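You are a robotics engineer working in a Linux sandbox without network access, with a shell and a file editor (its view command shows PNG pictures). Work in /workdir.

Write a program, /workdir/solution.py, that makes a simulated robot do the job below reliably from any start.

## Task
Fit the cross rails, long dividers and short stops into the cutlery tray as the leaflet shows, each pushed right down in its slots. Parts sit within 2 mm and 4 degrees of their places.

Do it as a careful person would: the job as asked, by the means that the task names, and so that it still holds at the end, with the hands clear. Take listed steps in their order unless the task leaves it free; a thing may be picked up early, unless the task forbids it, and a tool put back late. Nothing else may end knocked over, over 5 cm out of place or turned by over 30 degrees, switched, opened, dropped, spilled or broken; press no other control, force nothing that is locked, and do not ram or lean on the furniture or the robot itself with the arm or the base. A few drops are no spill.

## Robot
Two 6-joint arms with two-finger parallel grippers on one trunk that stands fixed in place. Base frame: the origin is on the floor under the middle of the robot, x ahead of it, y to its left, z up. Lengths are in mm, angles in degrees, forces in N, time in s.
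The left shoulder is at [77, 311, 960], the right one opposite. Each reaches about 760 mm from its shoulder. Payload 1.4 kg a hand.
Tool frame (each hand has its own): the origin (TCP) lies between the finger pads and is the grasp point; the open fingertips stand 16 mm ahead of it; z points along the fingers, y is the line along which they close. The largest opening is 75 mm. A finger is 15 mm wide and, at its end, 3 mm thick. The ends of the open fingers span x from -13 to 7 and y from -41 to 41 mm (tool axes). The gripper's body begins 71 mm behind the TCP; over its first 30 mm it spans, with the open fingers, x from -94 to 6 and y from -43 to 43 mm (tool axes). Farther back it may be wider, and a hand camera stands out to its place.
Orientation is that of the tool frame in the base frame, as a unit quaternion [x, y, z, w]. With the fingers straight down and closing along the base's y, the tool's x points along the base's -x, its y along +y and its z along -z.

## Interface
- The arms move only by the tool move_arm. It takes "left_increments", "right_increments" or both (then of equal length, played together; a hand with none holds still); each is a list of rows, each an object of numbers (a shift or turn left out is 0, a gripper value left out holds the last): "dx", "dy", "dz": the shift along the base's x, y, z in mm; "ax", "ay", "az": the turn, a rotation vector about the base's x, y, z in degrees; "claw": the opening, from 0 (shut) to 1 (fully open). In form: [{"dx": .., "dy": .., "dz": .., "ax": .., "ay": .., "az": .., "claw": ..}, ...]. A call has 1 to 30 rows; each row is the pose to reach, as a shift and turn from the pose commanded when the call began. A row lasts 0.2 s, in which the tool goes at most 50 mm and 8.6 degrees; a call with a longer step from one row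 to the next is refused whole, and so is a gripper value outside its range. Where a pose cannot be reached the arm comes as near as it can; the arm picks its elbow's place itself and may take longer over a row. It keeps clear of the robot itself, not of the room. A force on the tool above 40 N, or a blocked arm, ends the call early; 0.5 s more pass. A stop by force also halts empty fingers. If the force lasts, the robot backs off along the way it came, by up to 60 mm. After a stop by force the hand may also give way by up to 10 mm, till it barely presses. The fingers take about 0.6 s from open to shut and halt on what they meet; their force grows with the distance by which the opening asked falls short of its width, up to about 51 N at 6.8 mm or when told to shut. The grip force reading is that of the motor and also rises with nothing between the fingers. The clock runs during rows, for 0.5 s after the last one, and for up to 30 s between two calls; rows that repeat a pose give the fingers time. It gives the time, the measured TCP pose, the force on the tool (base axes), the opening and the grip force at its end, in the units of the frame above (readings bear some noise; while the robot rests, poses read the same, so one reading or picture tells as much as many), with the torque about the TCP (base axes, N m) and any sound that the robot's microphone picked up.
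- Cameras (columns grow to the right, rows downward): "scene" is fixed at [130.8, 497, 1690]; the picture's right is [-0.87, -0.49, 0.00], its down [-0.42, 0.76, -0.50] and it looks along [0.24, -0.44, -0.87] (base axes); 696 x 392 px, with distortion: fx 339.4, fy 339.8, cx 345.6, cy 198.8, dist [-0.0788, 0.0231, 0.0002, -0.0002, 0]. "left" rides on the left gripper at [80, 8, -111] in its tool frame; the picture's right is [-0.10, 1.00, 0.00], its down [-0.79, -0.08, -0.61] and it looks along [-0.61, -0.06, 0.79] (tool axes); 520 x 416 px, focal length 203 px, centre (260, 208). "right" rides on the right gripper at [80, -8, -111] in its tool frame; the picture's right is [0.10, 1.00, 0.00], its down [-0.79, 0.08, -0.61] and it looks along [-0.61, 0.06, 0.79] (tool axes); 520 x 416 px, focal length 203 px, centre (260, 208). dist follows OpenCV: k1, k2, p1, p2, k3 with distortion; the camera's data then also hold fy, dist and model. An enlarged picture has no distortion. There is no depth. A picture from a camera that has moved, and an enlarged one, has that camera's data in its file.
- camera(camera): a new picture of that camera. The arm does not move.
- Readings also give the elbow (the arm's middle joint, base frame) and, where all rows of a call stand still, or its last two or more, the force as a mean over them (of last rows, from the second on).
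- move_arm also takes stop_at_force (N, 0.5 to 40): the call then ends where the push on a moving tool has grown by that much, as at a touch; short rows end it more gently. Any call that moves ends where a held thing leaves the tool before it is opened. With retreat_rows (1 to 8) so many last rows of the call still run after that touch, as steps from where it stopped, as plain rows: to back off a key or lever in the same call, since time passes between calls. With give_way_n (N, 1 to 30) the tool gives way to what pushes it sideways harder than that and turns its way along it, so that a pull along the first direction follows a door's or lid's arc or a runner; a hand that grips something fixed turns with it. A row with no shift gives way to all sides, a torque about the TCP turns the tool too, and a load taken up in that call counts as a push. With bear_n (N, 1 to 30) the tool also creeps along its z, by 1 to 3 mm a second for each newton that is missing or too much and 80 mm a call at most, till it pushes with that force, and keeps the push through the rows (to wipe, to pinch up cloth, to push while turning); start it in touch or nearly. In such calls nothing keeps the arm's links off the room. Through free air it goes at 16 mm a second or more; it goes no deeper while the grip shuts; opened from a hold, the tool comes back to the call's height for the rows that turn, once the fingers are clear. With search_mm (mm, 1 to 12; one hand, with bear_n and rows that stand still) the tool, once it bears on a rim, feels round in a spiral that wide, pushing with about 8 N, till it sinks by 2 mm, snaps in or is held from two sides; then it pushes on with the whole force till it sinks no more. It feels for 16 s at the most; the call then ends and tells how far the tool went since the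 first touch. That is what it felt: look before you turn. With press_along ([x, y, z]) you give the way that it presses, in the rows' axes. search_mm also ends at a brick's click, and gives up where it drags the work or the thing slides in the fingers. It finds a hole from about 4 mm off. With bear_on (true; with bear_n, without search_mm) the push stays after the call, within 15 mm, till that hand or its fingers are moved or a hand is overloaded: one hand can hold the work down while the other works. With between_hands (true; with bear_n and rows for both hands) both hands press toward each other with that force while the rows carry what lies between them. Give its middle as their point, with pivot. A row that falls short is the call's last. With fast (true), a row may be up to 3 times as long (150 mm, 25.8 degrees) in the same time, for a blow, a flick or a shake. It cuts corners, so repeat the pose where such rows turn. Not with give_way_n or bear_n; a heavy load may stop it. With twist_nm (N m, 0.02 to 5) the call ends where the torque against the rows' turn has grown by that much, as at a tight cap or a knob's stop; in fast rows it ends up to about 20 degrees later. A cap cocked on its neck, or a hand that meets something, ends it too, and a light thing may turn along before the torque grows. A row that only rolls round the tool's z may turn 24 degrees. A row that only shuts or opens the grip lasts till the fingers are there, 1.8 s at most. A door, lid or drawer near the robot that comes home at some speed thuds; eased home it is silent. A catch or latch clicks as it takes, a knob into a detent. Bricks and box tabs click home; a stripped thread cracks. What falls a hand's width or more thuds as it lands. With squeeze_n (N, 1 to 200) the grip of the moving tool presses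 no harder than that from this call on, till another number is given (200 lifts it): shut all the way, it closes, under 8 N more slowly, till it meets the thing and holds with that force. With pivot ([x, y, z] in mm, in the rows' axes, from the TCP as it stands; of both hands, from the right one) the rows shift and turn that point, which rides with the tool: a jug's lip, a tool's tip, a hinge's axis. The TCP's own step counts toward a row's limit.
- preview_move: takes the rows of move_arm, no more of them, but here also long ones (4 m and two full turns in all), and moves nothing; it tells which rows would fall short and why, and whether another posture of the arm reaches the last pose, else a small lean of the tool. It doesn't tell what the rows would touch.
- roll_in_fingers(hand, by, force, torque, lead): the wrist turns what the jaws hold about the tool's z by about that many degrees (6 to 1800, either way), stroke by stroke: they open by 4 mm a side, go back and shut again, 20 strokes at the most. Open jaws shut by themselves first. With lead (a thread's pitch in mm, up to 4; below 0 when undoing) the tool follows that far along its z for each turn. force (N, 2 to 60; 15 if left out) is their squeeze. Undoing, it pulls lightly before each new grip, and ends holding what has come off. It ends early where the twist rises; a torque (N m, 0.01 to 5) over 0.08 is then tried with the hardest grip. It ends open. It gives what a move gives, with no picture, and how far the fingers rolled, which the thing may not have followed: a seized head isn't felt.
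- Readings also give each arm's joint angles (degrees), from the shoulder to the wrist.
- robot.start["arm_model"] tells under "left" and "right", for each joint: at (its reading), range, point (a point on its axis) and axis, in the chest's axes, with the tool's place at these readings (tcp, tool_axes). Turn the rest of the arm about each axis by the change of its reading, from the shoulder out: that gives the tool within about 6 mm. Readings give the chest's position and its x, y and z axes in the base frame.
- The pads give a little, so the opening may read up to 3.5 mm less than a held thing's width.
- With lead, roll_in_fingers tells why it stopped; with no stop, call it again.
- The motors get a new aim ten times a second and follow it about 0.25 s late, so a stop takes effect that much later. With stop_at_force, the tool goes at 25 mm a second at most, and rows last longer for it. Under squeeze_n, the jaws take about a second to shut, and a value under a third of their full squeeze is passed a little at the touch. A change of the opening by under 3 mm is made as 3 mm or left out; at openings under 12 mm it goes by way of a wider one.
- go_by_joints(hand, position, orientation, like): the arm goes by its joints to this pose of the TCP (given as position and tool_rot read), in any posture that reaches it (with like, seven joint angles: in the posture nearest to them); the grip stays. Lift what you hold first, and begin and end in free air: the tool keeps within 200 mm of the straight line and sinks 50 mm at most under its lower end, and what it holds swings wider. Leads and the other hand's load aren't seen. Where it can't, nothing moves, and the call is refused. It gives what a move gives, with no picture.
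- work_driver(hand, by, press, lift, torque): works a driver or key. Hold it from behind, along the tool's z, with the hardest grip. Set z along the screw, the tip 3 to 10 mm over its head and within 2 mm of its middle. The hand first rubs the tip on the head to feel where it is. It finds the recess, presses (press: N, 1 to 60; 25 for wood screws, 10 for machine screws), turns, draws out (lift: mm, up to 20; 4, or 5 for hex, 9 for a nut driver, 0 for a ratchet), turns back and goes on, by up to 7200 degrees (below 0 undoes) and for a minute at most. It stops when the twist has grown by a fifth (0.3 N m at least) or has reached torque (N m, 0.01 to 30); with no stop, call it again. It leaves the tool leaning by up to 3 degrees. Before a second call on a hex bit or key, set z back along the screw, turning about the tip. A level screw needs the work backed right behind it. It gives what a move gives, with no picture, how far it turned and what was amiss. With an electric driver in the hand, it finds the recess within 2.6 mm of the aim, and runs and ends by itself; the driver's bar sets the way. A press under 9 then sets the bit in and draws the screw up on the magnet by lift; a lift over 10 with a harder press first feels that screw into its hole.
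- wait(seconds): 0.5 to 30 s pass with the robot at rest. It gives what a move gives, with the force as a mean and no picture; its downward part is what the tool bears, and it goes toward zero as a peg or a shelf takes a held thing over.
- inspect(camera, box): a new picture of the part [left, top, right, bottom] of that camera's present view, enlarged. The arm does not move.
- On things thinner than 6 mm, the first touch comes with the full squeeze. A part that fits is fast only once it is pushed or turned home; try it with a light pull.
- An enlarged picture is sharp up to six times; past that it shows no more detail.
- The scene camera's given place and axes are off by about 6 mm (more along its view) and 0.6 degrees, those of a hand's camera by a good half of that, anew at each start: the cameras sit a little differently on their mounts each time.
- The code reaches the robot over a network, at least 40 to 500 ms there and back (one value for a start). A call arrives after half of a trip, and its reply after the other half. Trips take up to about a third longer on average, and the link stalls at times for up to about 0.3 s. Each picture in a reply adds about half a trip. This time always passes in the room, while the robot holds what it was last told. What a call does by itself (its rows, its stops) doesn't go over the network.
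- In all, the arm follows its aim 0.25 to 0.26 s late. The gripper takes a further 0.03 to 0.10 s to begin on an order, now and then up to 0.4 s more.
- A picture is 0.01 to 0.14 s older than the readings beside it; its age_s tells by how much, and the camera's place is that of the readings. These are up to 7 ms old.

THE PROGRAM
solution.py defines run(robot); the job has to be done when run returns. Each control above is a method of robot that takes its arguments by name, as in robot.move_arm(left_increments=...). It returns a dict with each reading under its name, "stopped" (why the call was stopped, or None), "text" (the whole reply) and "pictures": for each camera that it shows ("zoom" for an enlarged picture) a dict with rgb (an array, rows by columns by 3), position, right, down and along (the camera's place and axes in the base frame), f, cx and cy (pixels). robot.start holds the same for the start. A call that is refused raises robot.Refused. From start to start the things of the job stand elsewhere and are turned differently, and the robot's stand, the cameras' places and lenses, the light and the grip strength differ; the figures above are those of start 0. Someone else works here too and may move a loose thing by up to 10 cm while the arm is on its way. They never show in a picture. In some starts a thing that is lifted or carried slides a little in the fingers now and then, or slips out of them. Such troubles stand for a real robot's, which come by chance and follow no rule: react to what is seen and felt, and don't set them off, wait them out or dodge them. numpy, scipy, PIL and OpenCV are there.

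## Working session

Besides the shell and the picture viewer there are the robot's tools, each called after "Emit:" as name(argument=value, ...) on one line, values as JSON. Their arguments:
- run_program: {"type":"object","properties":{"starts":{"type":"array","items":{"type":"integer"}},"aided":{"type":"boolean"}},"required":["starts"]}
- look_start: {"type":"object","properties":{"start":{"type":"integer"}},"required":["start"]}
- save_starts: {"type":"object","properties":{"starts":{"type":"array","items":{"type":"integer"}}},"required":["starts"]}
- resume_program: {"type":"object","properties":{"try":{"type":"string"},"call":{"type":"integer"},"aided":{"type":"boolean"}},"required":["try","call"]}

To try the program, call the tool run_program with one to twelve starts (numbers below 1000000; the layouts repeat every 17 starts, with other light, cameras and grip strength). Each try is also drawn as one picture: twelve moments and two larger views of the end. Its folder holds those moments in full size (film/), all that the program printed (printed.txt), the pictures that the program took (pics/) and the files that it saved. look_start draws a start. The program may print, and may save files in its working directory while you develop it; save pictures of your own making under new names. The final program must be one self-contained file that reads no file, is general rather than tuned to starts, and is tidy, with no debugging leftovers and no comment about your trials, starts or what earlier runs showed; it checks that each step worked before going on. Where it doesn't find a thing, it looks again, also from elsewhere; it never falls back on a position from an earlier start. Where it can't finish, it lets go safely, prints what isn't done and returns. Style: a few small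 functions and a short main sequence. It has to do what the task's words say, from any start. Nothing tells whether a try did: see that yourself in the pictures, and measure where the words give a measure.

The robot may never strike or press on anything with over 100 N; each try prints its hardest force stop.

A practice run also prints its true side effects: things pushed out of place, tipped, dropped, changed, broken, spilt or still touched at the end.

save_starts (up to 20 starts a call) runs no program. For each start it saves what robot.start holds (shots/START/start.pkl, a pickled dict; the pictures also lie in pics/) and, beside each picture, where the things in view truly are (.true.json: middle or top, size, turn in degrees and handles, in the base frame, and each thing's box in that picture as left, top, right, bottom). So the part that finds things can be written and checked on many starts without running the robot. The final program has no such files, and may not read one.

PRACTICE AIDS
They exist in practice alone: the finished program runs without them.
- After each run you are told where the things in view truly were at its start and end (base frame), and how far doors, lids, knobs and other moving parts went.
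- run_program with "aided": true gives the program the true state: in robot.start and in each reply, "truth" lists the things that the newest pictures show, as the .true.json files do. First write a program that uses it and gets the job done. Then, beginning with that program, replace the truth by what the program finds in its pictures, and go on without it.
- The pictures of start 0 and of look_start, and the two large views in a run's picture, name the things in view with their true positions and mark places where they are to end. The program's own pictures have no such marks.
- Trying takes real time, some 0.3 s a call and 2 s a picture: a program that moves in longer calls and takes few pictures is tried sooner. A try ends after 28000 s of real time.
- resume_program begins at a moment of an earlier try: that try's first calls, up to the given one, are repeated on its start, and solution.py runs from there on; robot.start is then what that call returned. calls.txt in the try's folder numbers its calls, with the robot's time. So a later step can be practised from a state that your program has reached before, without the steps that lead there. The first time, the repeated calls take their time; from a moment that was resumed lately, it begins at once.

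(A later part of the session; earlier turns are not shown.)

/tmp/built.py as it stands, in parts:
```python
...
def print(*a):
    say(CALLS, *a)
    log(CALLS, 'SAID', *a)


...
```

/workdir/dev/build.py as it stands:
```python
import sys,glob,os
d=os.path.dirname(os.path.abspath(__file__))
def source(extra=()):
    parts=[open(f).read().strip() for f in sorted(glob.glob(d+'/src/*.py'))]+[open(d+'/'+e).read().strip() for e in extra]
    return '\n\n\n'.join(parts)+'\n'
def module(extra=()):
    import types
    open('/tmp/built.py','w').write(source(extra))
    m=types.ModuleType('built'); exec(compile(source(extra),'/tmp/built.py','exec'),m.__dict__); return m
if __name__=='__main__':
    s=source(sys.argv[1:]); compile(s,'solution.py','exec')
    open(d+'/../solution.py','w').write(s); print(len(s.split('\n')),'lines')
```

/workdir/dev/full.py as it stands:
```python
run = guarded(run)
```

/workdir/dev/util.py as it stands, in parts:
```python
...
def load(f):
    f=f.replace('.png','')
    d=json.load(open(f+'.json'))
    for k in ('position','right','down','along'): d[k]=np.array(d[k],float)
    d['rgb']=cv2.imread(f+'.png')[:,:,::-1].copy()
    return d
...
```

View /tmp/m.png

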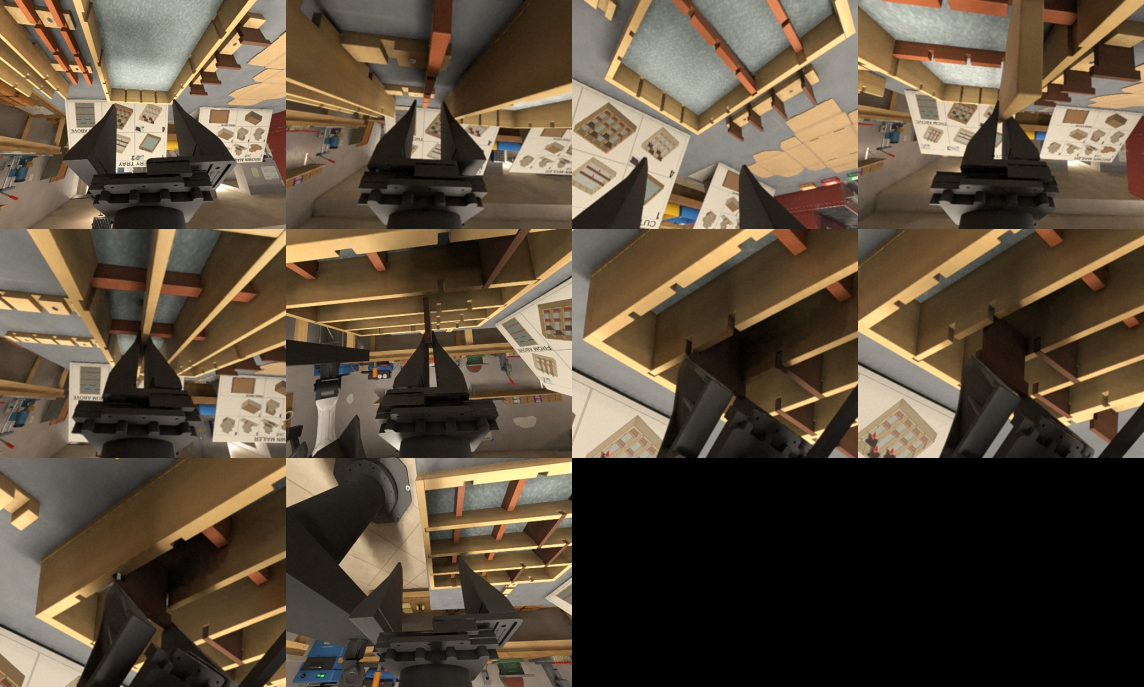

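```bash
cd /workdir/dev; python3 build.py dbg.py full.py
```

```text
1796 lines
```

Emit:
run_program(starts=[213,218], aided=true)

```text
start 213: the program ran to its end; ended at 666 s after 451 calls; force stops 0; side effects: none; picture: runs/028_start213/film.png
truly, at the start (base frame, mm): cutlery tray middle [345.0, -165.0, 768.0], turned -90.0 degrees; cross rail middle [345.0, -320.0, 756.0], turned 0.0 degrees; cross rail middle [329.0, -360.0, 756.0], turned 0.0 degrees; long divider middle [345.0, -400.0, 770.0], turned -90.0 degrees; long divider middle [345.0, -440.0, 770.0], turned -90.0 degrees; long divider middle [386.0, -504.0, 765.0], turned -91.0 degrees; short stop middle [263.0, 7.0, 770.0], turned -90.0 degrees; short stop middle [318.0, 7.0, 770.0], turned -90.0 degrees; short stop middle [373.0, 7.0, 770.0], turned -90.0 degrees; short stop middle [428.0, 7.0, 770.0], turned -90.0 degrees; brown mailer middle [295.0, 320.0, 741.0], turned -90.0 degrees; brown mailer back wall middle [382.0, 320.0, 741.0], turned to -0.0 degrees (shut 90.0, open 0.0); brown mailer left outer wall middle [295.0, 439.0, 741.0], turned to -0.0 degrees (shut 90.0, open 0.0); brown mailer left back ear middle [381.0, 430.0, 741.0], turned to 0.0 degrees (shut 90.0, open 0.0); brown mailer front wall middle [208.0, 320.0, 741.0], turned to 0.0 degrees (shut 90.0, open 0.0); brown mailer left wall top middle [295.0, 473.0, 741.0], turned to 0.0 degrees (shut 90.0, open 0.0)
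truly, at the end (base frame, mm): cutlery tray middle [345.0, -165.0, 768.0], turned -90.0 degrees; cross rail middle [334.0, -165.0, 757.0], turned 90.0 degrees; cross rail middle [254.0, -165.0, 757.0], turned 90.0 degrees; long divider middle [344.0, -113.0, 771.0], turned -90.0 degrees; long divider middle [344.0, -165.0, 771.0], turned -90.0 degrees; long divider middle [345.0, -216.0, 771.0], turned -90.0 degrees; short stop middle [394.0, -139.0, 771.0], turned -90.0 degrees; short stop middle [439.0, -191.0, 772.0], turned -90.0 degrees; short stop middle [395.0, -241.0, 772.0], turned -90.0 degrees; short stop middle [440.0, -88.0, 771.0], turned -90.0 degrees; brown mailer left back ear middle [381.0, 430.0, 741.0], turned to 0.0 degrees (shut 90.0, open 0.0); brown mailer middle [295.0, 320.0, 741.0], turned -90.0 degrees; brown mailer back wall middle [382.0, 320.0, 741.0], turned to -0.0 degrees (shut 90.0, open 0.0); brown mailer left lid wing middle [468.0, 419.0, 741.0], turned to 0.0 degrees (shut 90.0, open 0.0); brown mailer lid middle [468.0, 320.0, 741.0], turned to -0.0 degrees (shut 90.0, open 0.0); brown mailer right outer wall middle [295.0, 201.0, 741.0], turned to -0.0 degrees (shut 90.0, open 0.0)
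truly, parts that move: brown mailer back wall turns from 90 (shut) to 0 (open) degrees: -0 at the start, -0 to -0 on the way, -0 at the end; brown mailer left outer wall turns from 90 (shut) to 0 (open) degrees: -0 at the start, -0 to -0 on the way, -0 at the end; brown mailer left back ear turns from 90 (shut) to 0 (open) degrees: 0 at the start, 0 to 0 on the way, 0 at the end; brown mailer front wall turns from 90 (shut) to 0 (open) degrees: 0 at the start, 0 to 0 on the way, 0 at the end; brown mailer left wall top turns from 90 (shut) to 0 (open) degrees: 0 at the start, 0 to 0 on the way, 0 at the end; brown mailer right outer wall turns from 90 (shut) to 0 (open) degrees: -0 at the start, -0 to -0 on the way, -0 at the end; brown mailer right wall top turns from 90 (shut) to 0 (open) degrees: 0 at the start, 0 to 0 on the way, 0 at the end; brown mailer right back ear turns from 90 (shut) to 0 (open) degrees: 0 at the start, 0 to 0 on the way, 0 at the end
[451] All nine parts are seated.

start 218: the program ran to its end; ended at 762 s after 497 calls; force stops 0; side effects: none; picture: runs/028_start218/film.png
truly, at the start (base frame, mm): cutlery tray middle [545.0, 35.0, 768.0], turned -90.0 degrees; cross rail middle [545.0, -120.0, 756.0], turned 0.0 degrees; cross rail middle [545.0, -160.0, 756.0], turned 0.0 degrees; long divider middle [545.0, -200.0, 770.0], turned -90.0 degrees; long divider middle [545.0, -240.0, 770.0], turned -90.0 degrees; long divider middle [547.0, -304.0, 765.0], turned -90.0 degrees; short stop middle [463.0, 207.0, 770.0], turned -90.0 degrees; short stop middle [518.0, 207.0, 770.0], turned -90.0 degrees; short stop middle [573.0, 207.0, 770.0], turned -90.0 degrees; short stop middle [628.0, 207.0,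 770.0], turned -90.0 degrees; brown mailer front wall middle [408.0, 520.0, 741.0], turned to 0.0 degrees (shut 90.0, open 0.0); brown mailer right front ear middle [409.0, 410.0, 741.0], turned to -0.0 degrees (shut 90.0, open 0.0); brown mailer left front ear middle [409.0, 630.0, 741.0], turned to -0.0 degrees (shut 90.0, open 0.0); brown mailer middle [495.0, 520.0, 741.0], turned -90.0 degrees; brown mailer right outer wall middle [495.0, 401.0, 741.0], turned to -0.0 degrees (shut 90.0, open 0.0); brown mailer right wall top middle [495.0, 367.0, 741.0], turned to 0.0 degrees (shut 90.0, open 0.0)
truly, at the end (base frame, mm): cutlery tray middle [537.0, 35.0, 768.0], turned -90.0 degrees; cross rail middle [527.0, 35.0, 757.0], turned 90.0 degrees; cross rail middle [447.0, 35.0, 757.0], turned 90.0 degrees; long divider middle [538.0, -16.0, 771.0], turned -90.0 degrees; long divider middle [537.0, 87.0, 771.0], turned -90.0 degrees; long divider middle [537.0, 36.0, 771.0], turned -90.0 degrees; short stop middle [588.0, -41.0, 772.0], turned -90.0 degrees; short stop middle [632.0, 114.0, 771.0], turned -90.0 degrees; short stop middle [632.0, 11.0, 772.0], turned -89.0 degrees; short stop middle [587.0, 62.0, 772.0], turned -90.0 degrees; brown mailer right front ear middle [409.0, 410.0, 741.0], turned to -0.0 degrees (shut 90.0, open 0.0); brown mailer front wall middle [408.0, 520.0, 741.0], turned to 0.0 degrees (shut 90.0, open 0.0); brown mailer right outer wall middle [495.0, 401.0, 741.0], turned to -0.0 degrees (shut 90.0, open 0.0); brown mailer right wall top middle [495.0, 367.0, 741.0], turned to 0.0 degrees (shut 90.0, open 0.0); brown mailer right inner wall middle [495.0, 334.0, 741.0], turned to 0.0 degrees (shut 90.0, open 0.0); brown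 mailer middle [495.0, 520.0, 741.0], turned -90.0 degrees
truly, parts that move: brown mailer front wall turns from 90 (shut) to 0 (open) degrees: 0 at the start, 0 to 0 on the way, 0 at the end; brown mailer right front ear turns from 90 (shut) to 0 (open) degrees: -0 at the start, -0 to -0 on the way, -0 at the end; brown mailer left front ear turns from 90 (shut) to 0 (open) degrees: -0 at the start, -0 to -0 on the way, -0 at the end; brown mailer right outer wall turns from 90 (shut) to 0 (open) degrees: -0 at the start, -0 to -0 on the way, -0 at the end; brown mailer right wall top turns from 90 (shut) to 0 (open) degrees: 0 at the start, 0 to 0 on the way, 0 at the end; brown mailer right inner wall turns from 90 (shut) to 0 (open) degrees: 0 at the start, 0 to 0 on the way, 0 at the end; brown mailer right back ear turns from 90 (shut) to 0 (open) degrees: 0 at the start, 0 to 0 on the way, 0 at the end; brown mailer right lid wing turns from 90 (shut) to 0 (open) degrees: 0 at the start, 0 to 0 on the way, 0 at the end
[115] Trying again: a long divider slipped out of the fingers.
[497] All nine parts are seated.
```

```bash
cd /workdir; cp runs/027_start212/solution.py solution.py; cmp solution.py dev/final_v1.txt && echo same; head -5 runs/027_start218/calls.txt; cat runs/027_start218/printed.txt | head; ls runs/027_start218/pics | head -8; cat runs/027_start218/pics/$(ls runs/027_start218/pics | grep json | sed -n 20p)
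```

```text
same
1 1.4 s move_arm
2 4.7 s move_arm
3 4.8 s camera
4 11.1 s move_arm
5 11.2 s camera
Trying again: a cross rail is not seen right down in its slots.
Trying again: neither camera sees the tray.
Trying again: a short stop does not go into its slots.
All nine parts are seated.
000_left.json
000_left.png
000_right.json
000_right.png
000_scene.json
000_scene.png
003_left.json
003_left.png
{"position": [220.0, 198.2, 1119.7], "right": [0.5665, 0.8214, 0.0665], "down": [0.2387, -0.2409, 0.9408], "along": [0.7888, -0.5171, -0.3325], "f": 525.2, "cx": 292.3, "cy": 467.7, "age_s": 0.03}
```

View /workdir/runs/027_start218/film.png

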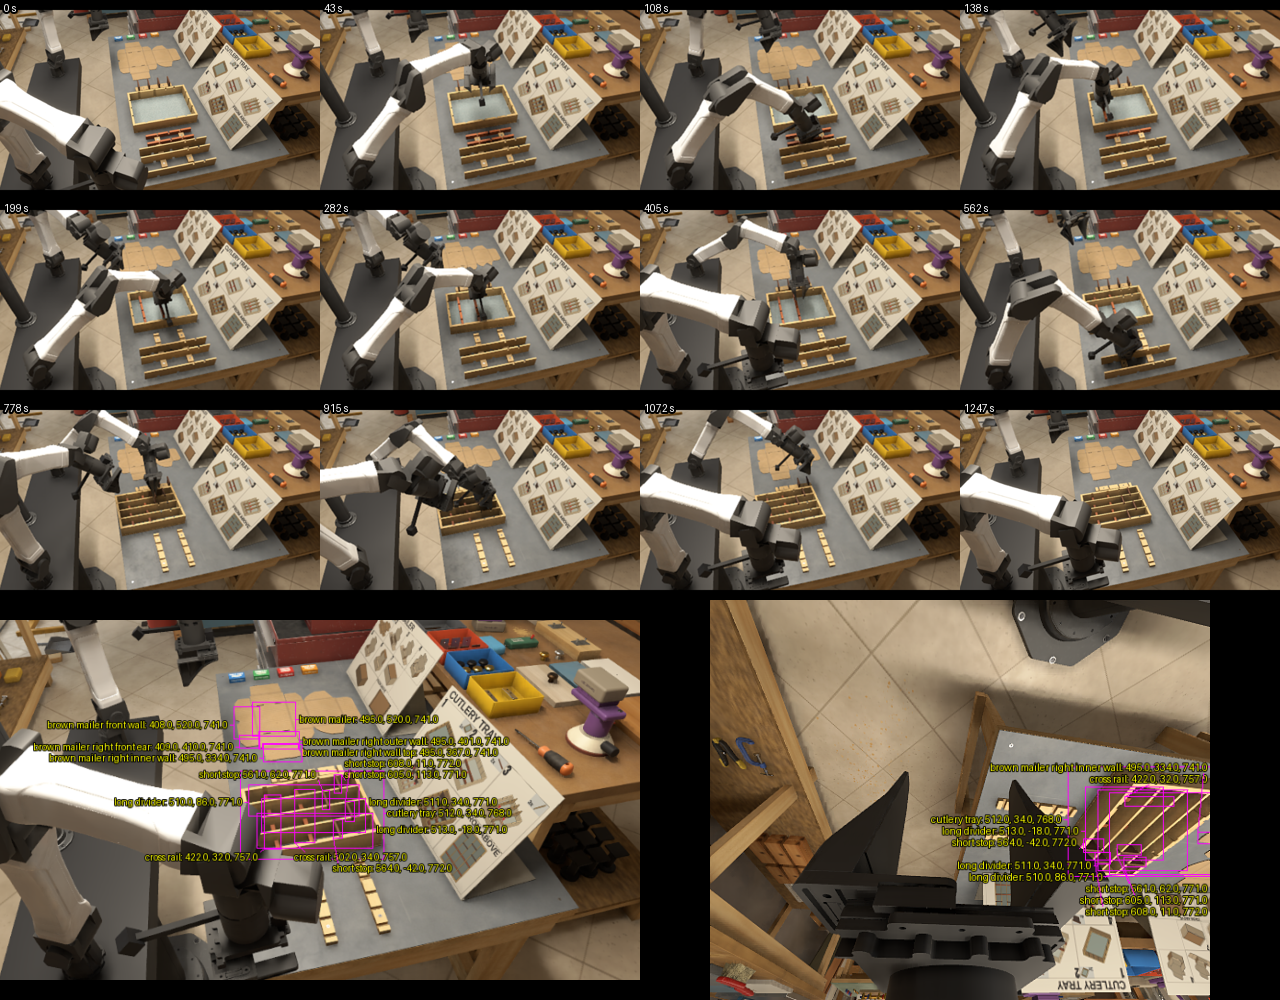

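```bash
cd /workdir/runs; cat > /tmp/pl.py <<'E'
import sys,glob,json,os
run=sys.argv[1]; a,b=float(sys.argv[2]),float(sys.argv[3])
calls=[l.split() for l in open(run+'/calls.txt')]
calls=[c for c in calls if c[-1] in('camera','inspect')]
P=sorted(glob.glob(run+'/pics/*.png'),key=lambda f:(int(os.path.basename(f).split('_')[0]),f))[-len(calls):]
out=[(c[0],c[1],f) for c,f in zip(calls,P) if a<=float(c[1])<=b]
if len(sys.argv)>4:
    import cv2,numpy as np
    kind=sys.argv[4]; step=int(sys.argv[5]); out=[o for o in out if kind=='all' or kind in o[2]][::step][:20]
    ims=[]
    for c,t,f in out:
        im=cv2.resize(cv2.imread(f),(300,240)); im=(255*(im/255.)**0.75).astype(np.uint8)
        cv2.putText(im,'%s %ss %s'%(c,t,os.path.basename(f)[4:-4]),(3,14),0,0.5,(0,255,255),1); ims.append(im)
    while len(ims)%5: ims.append(ims[0]*0)
    cv2.imwrite('/tmp/m.png',np.vstack([np.hstack(ims[i:i+5]) for i in range(0,len(ims),5)]))
else:
    for c,t,f in out: print(c,t,os.path.basename(f),json.load(open(f[:-4]+'.json'))['position'])
E
python3 /tmp/pl.py 027_start218 880 1130 zoom 2
```

```text
(no output)
```

View /tmp/m.png

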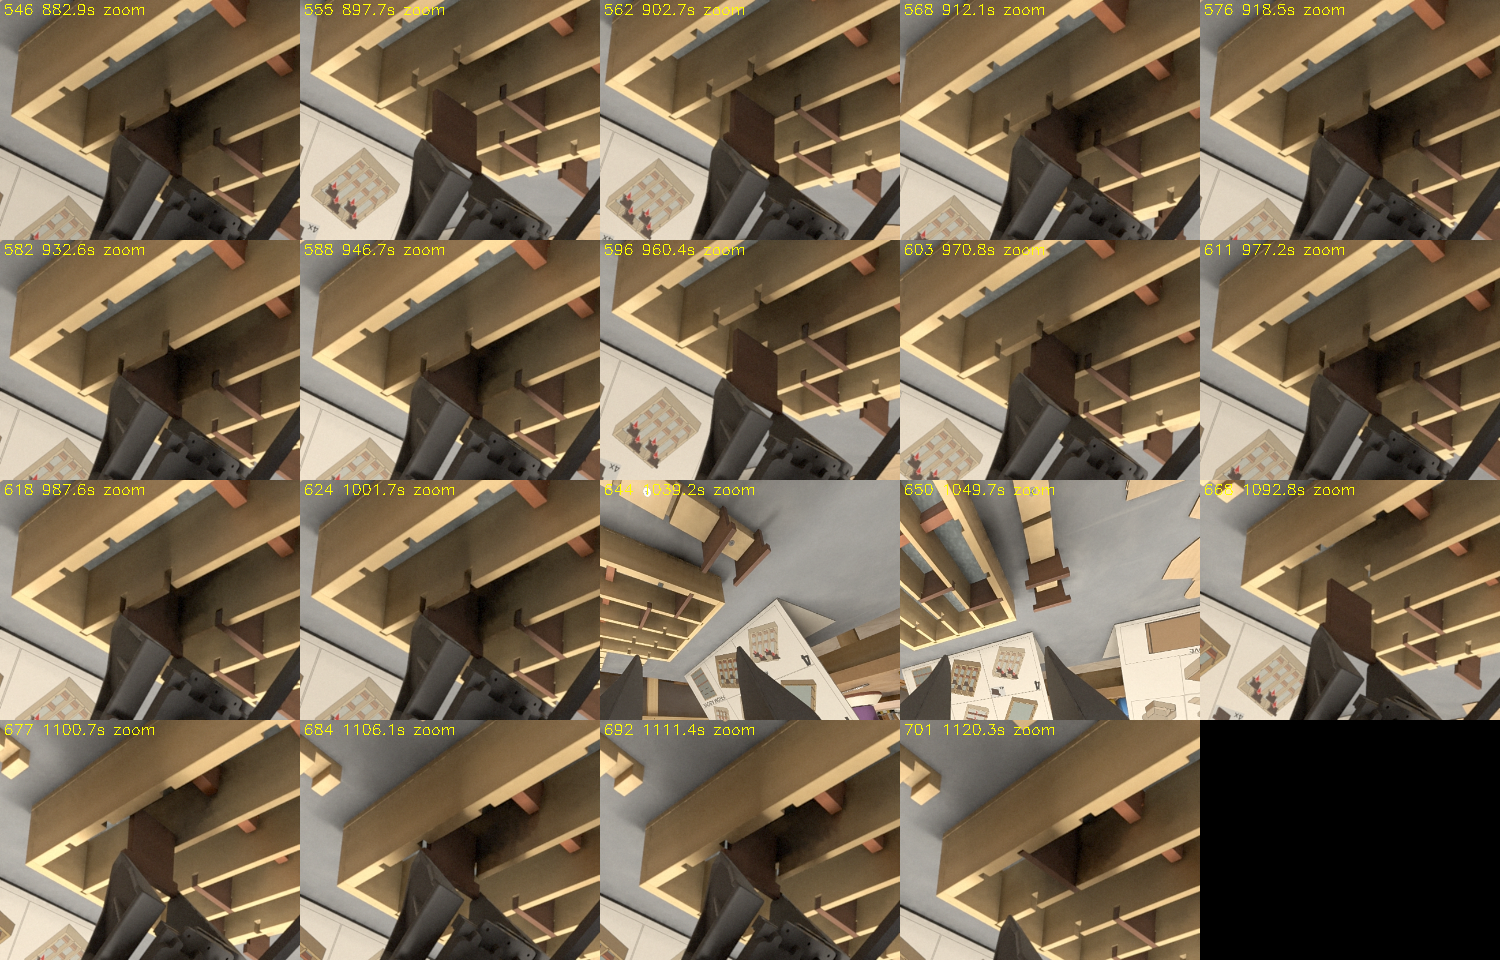

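```bash
cd /workdir/runs; for r in 026_start201 026_start204 026_start208 026_start211 028_start218; do echo $r; python3 - $r <<'E'
import sys,pickle,numpy as np
D=pickle.load(open(sys.argv[1]+'/dump.pkl','rb'))
ks=sorted(D); last=None
for k in ks:
    p=D[k]['things'][0][1][:2,3]
    if D[k]['call']>26 and (last is None or np.linalg.norm(p-last)>4): print('  ',D[k]['call'],np.round(p),end=''); last=p
print('  end',np.round(p))
E
grep "tray held\|tray slid" $r/log.txt | cut -c1-120; grep -A14 "width=56" $r/log.txt | grep "shut" | cut -c1-100;  done; python3 /tmp/pl.py 027_start218 1130 1250 | head -50 | cut -c1-90 | tail -12
```

```text
026_start201
   28 [535.  19.]   232 [496.  21.]   234 [499.  25.]   342 [504.  23.]   414 [500.  22.]   467 [526.  27.]  end [526.  27.]
[224] tray held w=9.9 miss=[-0.9  0.4  0.7  0.   0.2 -0. ]
[232] tray slid tray=[499.3  24.7 740.    0.    0.   -2.4]
[459] tray held w=9.9 miss=[0.1 0.2 0.  0.1 0.  0. ]
[467] tray slid tray=[523.9  23.7 740.    0.    0.   -2.8]
[241] shut miss=[ 0.4 -0.3 -0.6  0.2 -0.   0.1] w=55.3
[291] shut miss=[ 0.5  0.5  0.5 -0.1  0.2 -0.1] w=55.3
[347] shut miss=[ 0.1  0.4 -0.8 -0.   0.1 -0.2] w=55.3
[408] shut miss=[-0.5 -0.8  0.3  0.4  0.2  0. ] w=55.3
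026_start204
   28 [531.  30.]   258 [493.  32.]   260 [494.  37.]   311 [498.  35.]   397 [493.  33.]   474 [522.  39.]  end [522.  39.]
[250] tray held w=9.8 miss=[-0.6 -0.1  0.8 -0.   0.1 -0. ]
[258] tray slid tray=[493.8  36.7 740.    0.    0.    3.1]
[466] tray held w=9.8 miss=[-0.2 -0.1  0.7 -0.2 -0.   0.1]
[474] tray slid tray=[521.4  37.8 740.    0.    0.    2.8]
[269] shut miss=[ 0.1  0.2 -0.9  0.2 -0.   0.1] w=55.2
[316] shut miss=[ 1.5 -0.4 -0.1 -0.   0.3 -0.1] w=55.2
[365] shut miss=[-1.3 -0.6 -1.1  0.  -0.1  0.1] w=55.2
[415] shut miss=[-0.6 -0.6 -0.   0.3  0.3  0.2] w=55.2
026_start208
   28 [534.  24.]   126 [534.  28.]   260 [494.  30.]   262 [498.  34.]   264 [496.  28.]   312 [502.  30.]   375 [497.  30.]   472 [498.  34.]   485 [528.  34.]  end [528.  34.]
[252] tray held w=9.8 miss=[ 0.1 -0.   1.1 -0.1  0.1 -0.1]
[260] tray slid tray=[498.4  33.9 740.    0.    0.   -1.4]
[477] tray held w=9.8 miss=[ 0.3 -0.3 -0.8  0.1 -0.  -0. ]
[485] tray slid tray=[525.6  30.8 740.    0.    0.   -2.1]
[270] shut miss=[-0.8 -0.6 -0.9  0.1 -0.   0. ] w=55.0
[317] shut miss=[-0.6 -0.3 -0.4 -0.  -0.2  0.1] w=55.0
[369] shut miss=[-0.7 -0.9 -0.3  0.2  0.2  0.1] w=55.0
[423] shut miss=[ 0.3 -0.8 -0.1 -0.1 -0.2 -0.1] w=55.0
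026_start211
   28 [564.  27.]   121 [565.  31.]   228 [528.  29.]   230 [532.  33.]   232 [531.  29.]   411 [529.  26.]   433 [531.  34.]   446 [561.  37.]  end [561.  37.]
[220] tray held w=9.8 miss=[ 0.1  0.1  0.3 -0.1 -0.   0.1]
[228] tray slid tray=[531.6  33.4 740.    0.    0.    2.6]
[438] tray held w=9.8 miss=[ 0.3  0.3  0.3 -0.1 -0.   0. ]
[446] tray slid tray=[558.7  33.5 740.    0.    0.    2. ]
[237] shut miss=[-0.1  0.3 -0.5 -0.1  0.2  0.1] w=55.0
[285] shut miss=[-1.7 -0.4 -0.6  0.  -0.4  0.1] w=55.0
[339] shut miss=[ 0.4 -0.3 -0.8  0.   0.1  0. ] w=55.0
[390] shut miss=[-0.5  0.2 -0.  -0.  -0.   0.1] w=55.0
028_start218
   28 [537.  22.]   270 [500.  25.]   272 [503.  28.]   328 [509.  26.]   347 [505.  24.]   495 [533.  28.]  end [533.  28.]
[262] tray held w=10.0 miss=[ 0.1  0.7  1.3 -0.1 -0.1 -0.1]
[270] tray slid tray=[502.9  28.1 740.    0.    0.   -2.2]
[487] tray held w=9.8 miss=[ 0.2 -1.3  1.5  0.1 -0.3  0.1]
[495] tray slid tray=[529.6  24.4 740.    0.    0.   -2.5]
[279] shut miss=[-1.9 -0.6 -0.5  0.   0.1 -0. ] w=55.2
[336] shut miss=[ 0.4  0.1 -0.6  0.2 -0.   0.1] w=55.0
[384] shut miss=[-0.9 -0.  -0.7 -0.1  0.2 -0.3] w=55.2
[432] shut miss=[-0.1  0.  -0.1  0.   0.1  0.3] w=55.2
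745 1173.4 798_zoom.png [268.0, -268.1, 1044.3]
746 1173.7 799_left.png [439.2, 21.6, 836.9]
748 1180.5 801_zoom.png [268.1, -268.0, 1044.5]
749 1180.8 802_left.png [439.5, 22.7, 830.1]
753 1186.0 806_zoom.png [268.2, -267.9, 1044.5]
754 1186.3 807_left.png [438.5, 23.9, 876.9]
764 1202.0 818_zoom.png [268.2, -267.6, 1044.6]
765 1202.3 819_left.png [437.7, 22.9, 872.3]
768 1213.3 822_zoom.png [484.0, 277.9, 932.5]
770 1216.7 824_left.png [352.9, 161.5, 956.9]
772 1218.7 826_left.png [352.6, 160.7, 919.0]
785 1238.6 839_zoom.png [516.3, 285.8, 934.9]
```

```bash
cd /workdir/runs; python3 /tmp/pl.py 027_start218 1130 1250 all 2
```

```text
(no output)
```

View /tmp/m.png

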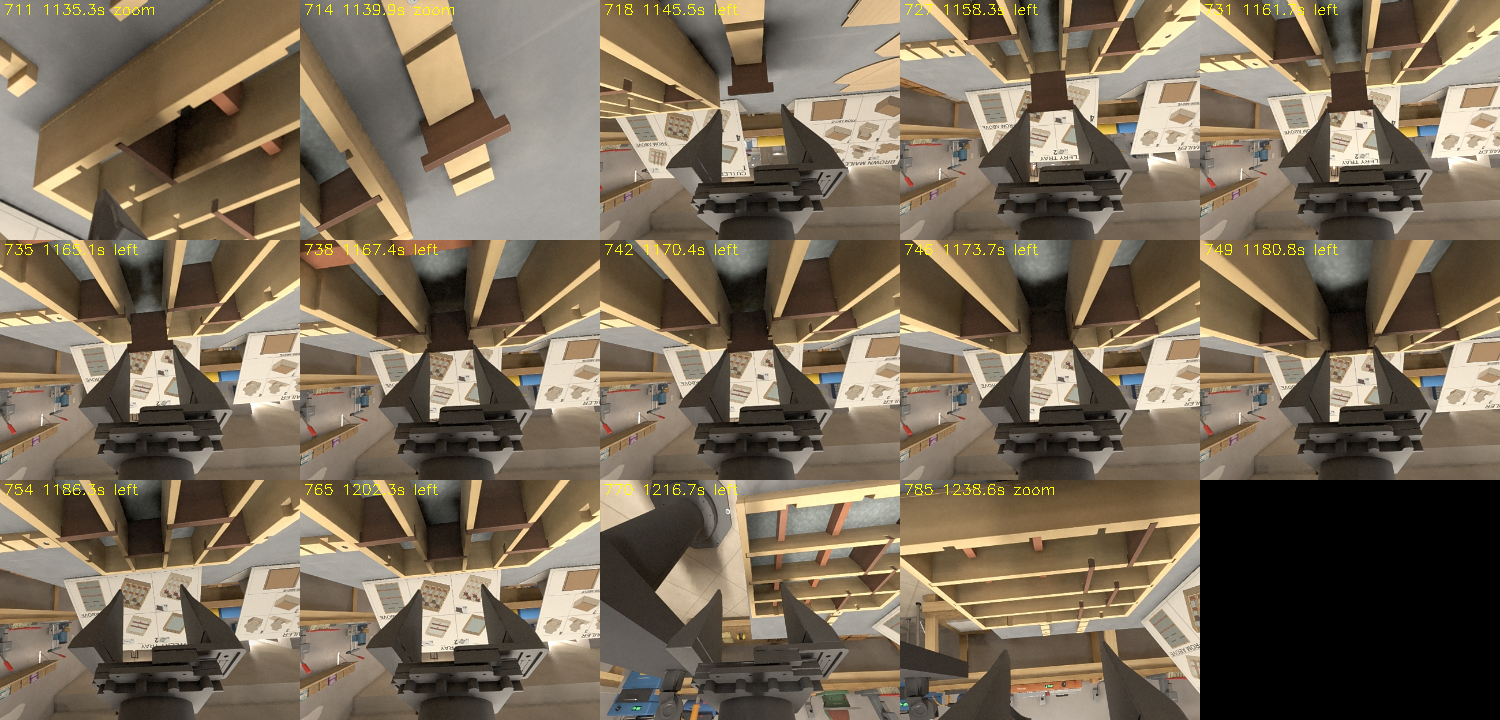

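```bash
cd /workdir; cmp solution.py dev/final_v1.txt && echo same; wc -l solution.py dev/src/*; ls runs | tail -5
```

```text
same
  1584 solution.py
   147 dev/src/a_geometry.py
   168 dev/src/b_vision.py
    98 dev/src/b_wsearch.py
    52 dev/src/b_xstray.py
   236 dev/src/c_arm.py
   191 dev/src/d_cell.py
   150 dev/src/d_survey.py
   191 dev/src/e_plan.py
   284 dev/src/f_skills.py
    71 dev/src/g_main.py
  3172 total
027_start221
027_start222
027_start223
028_start213
028_start218
```

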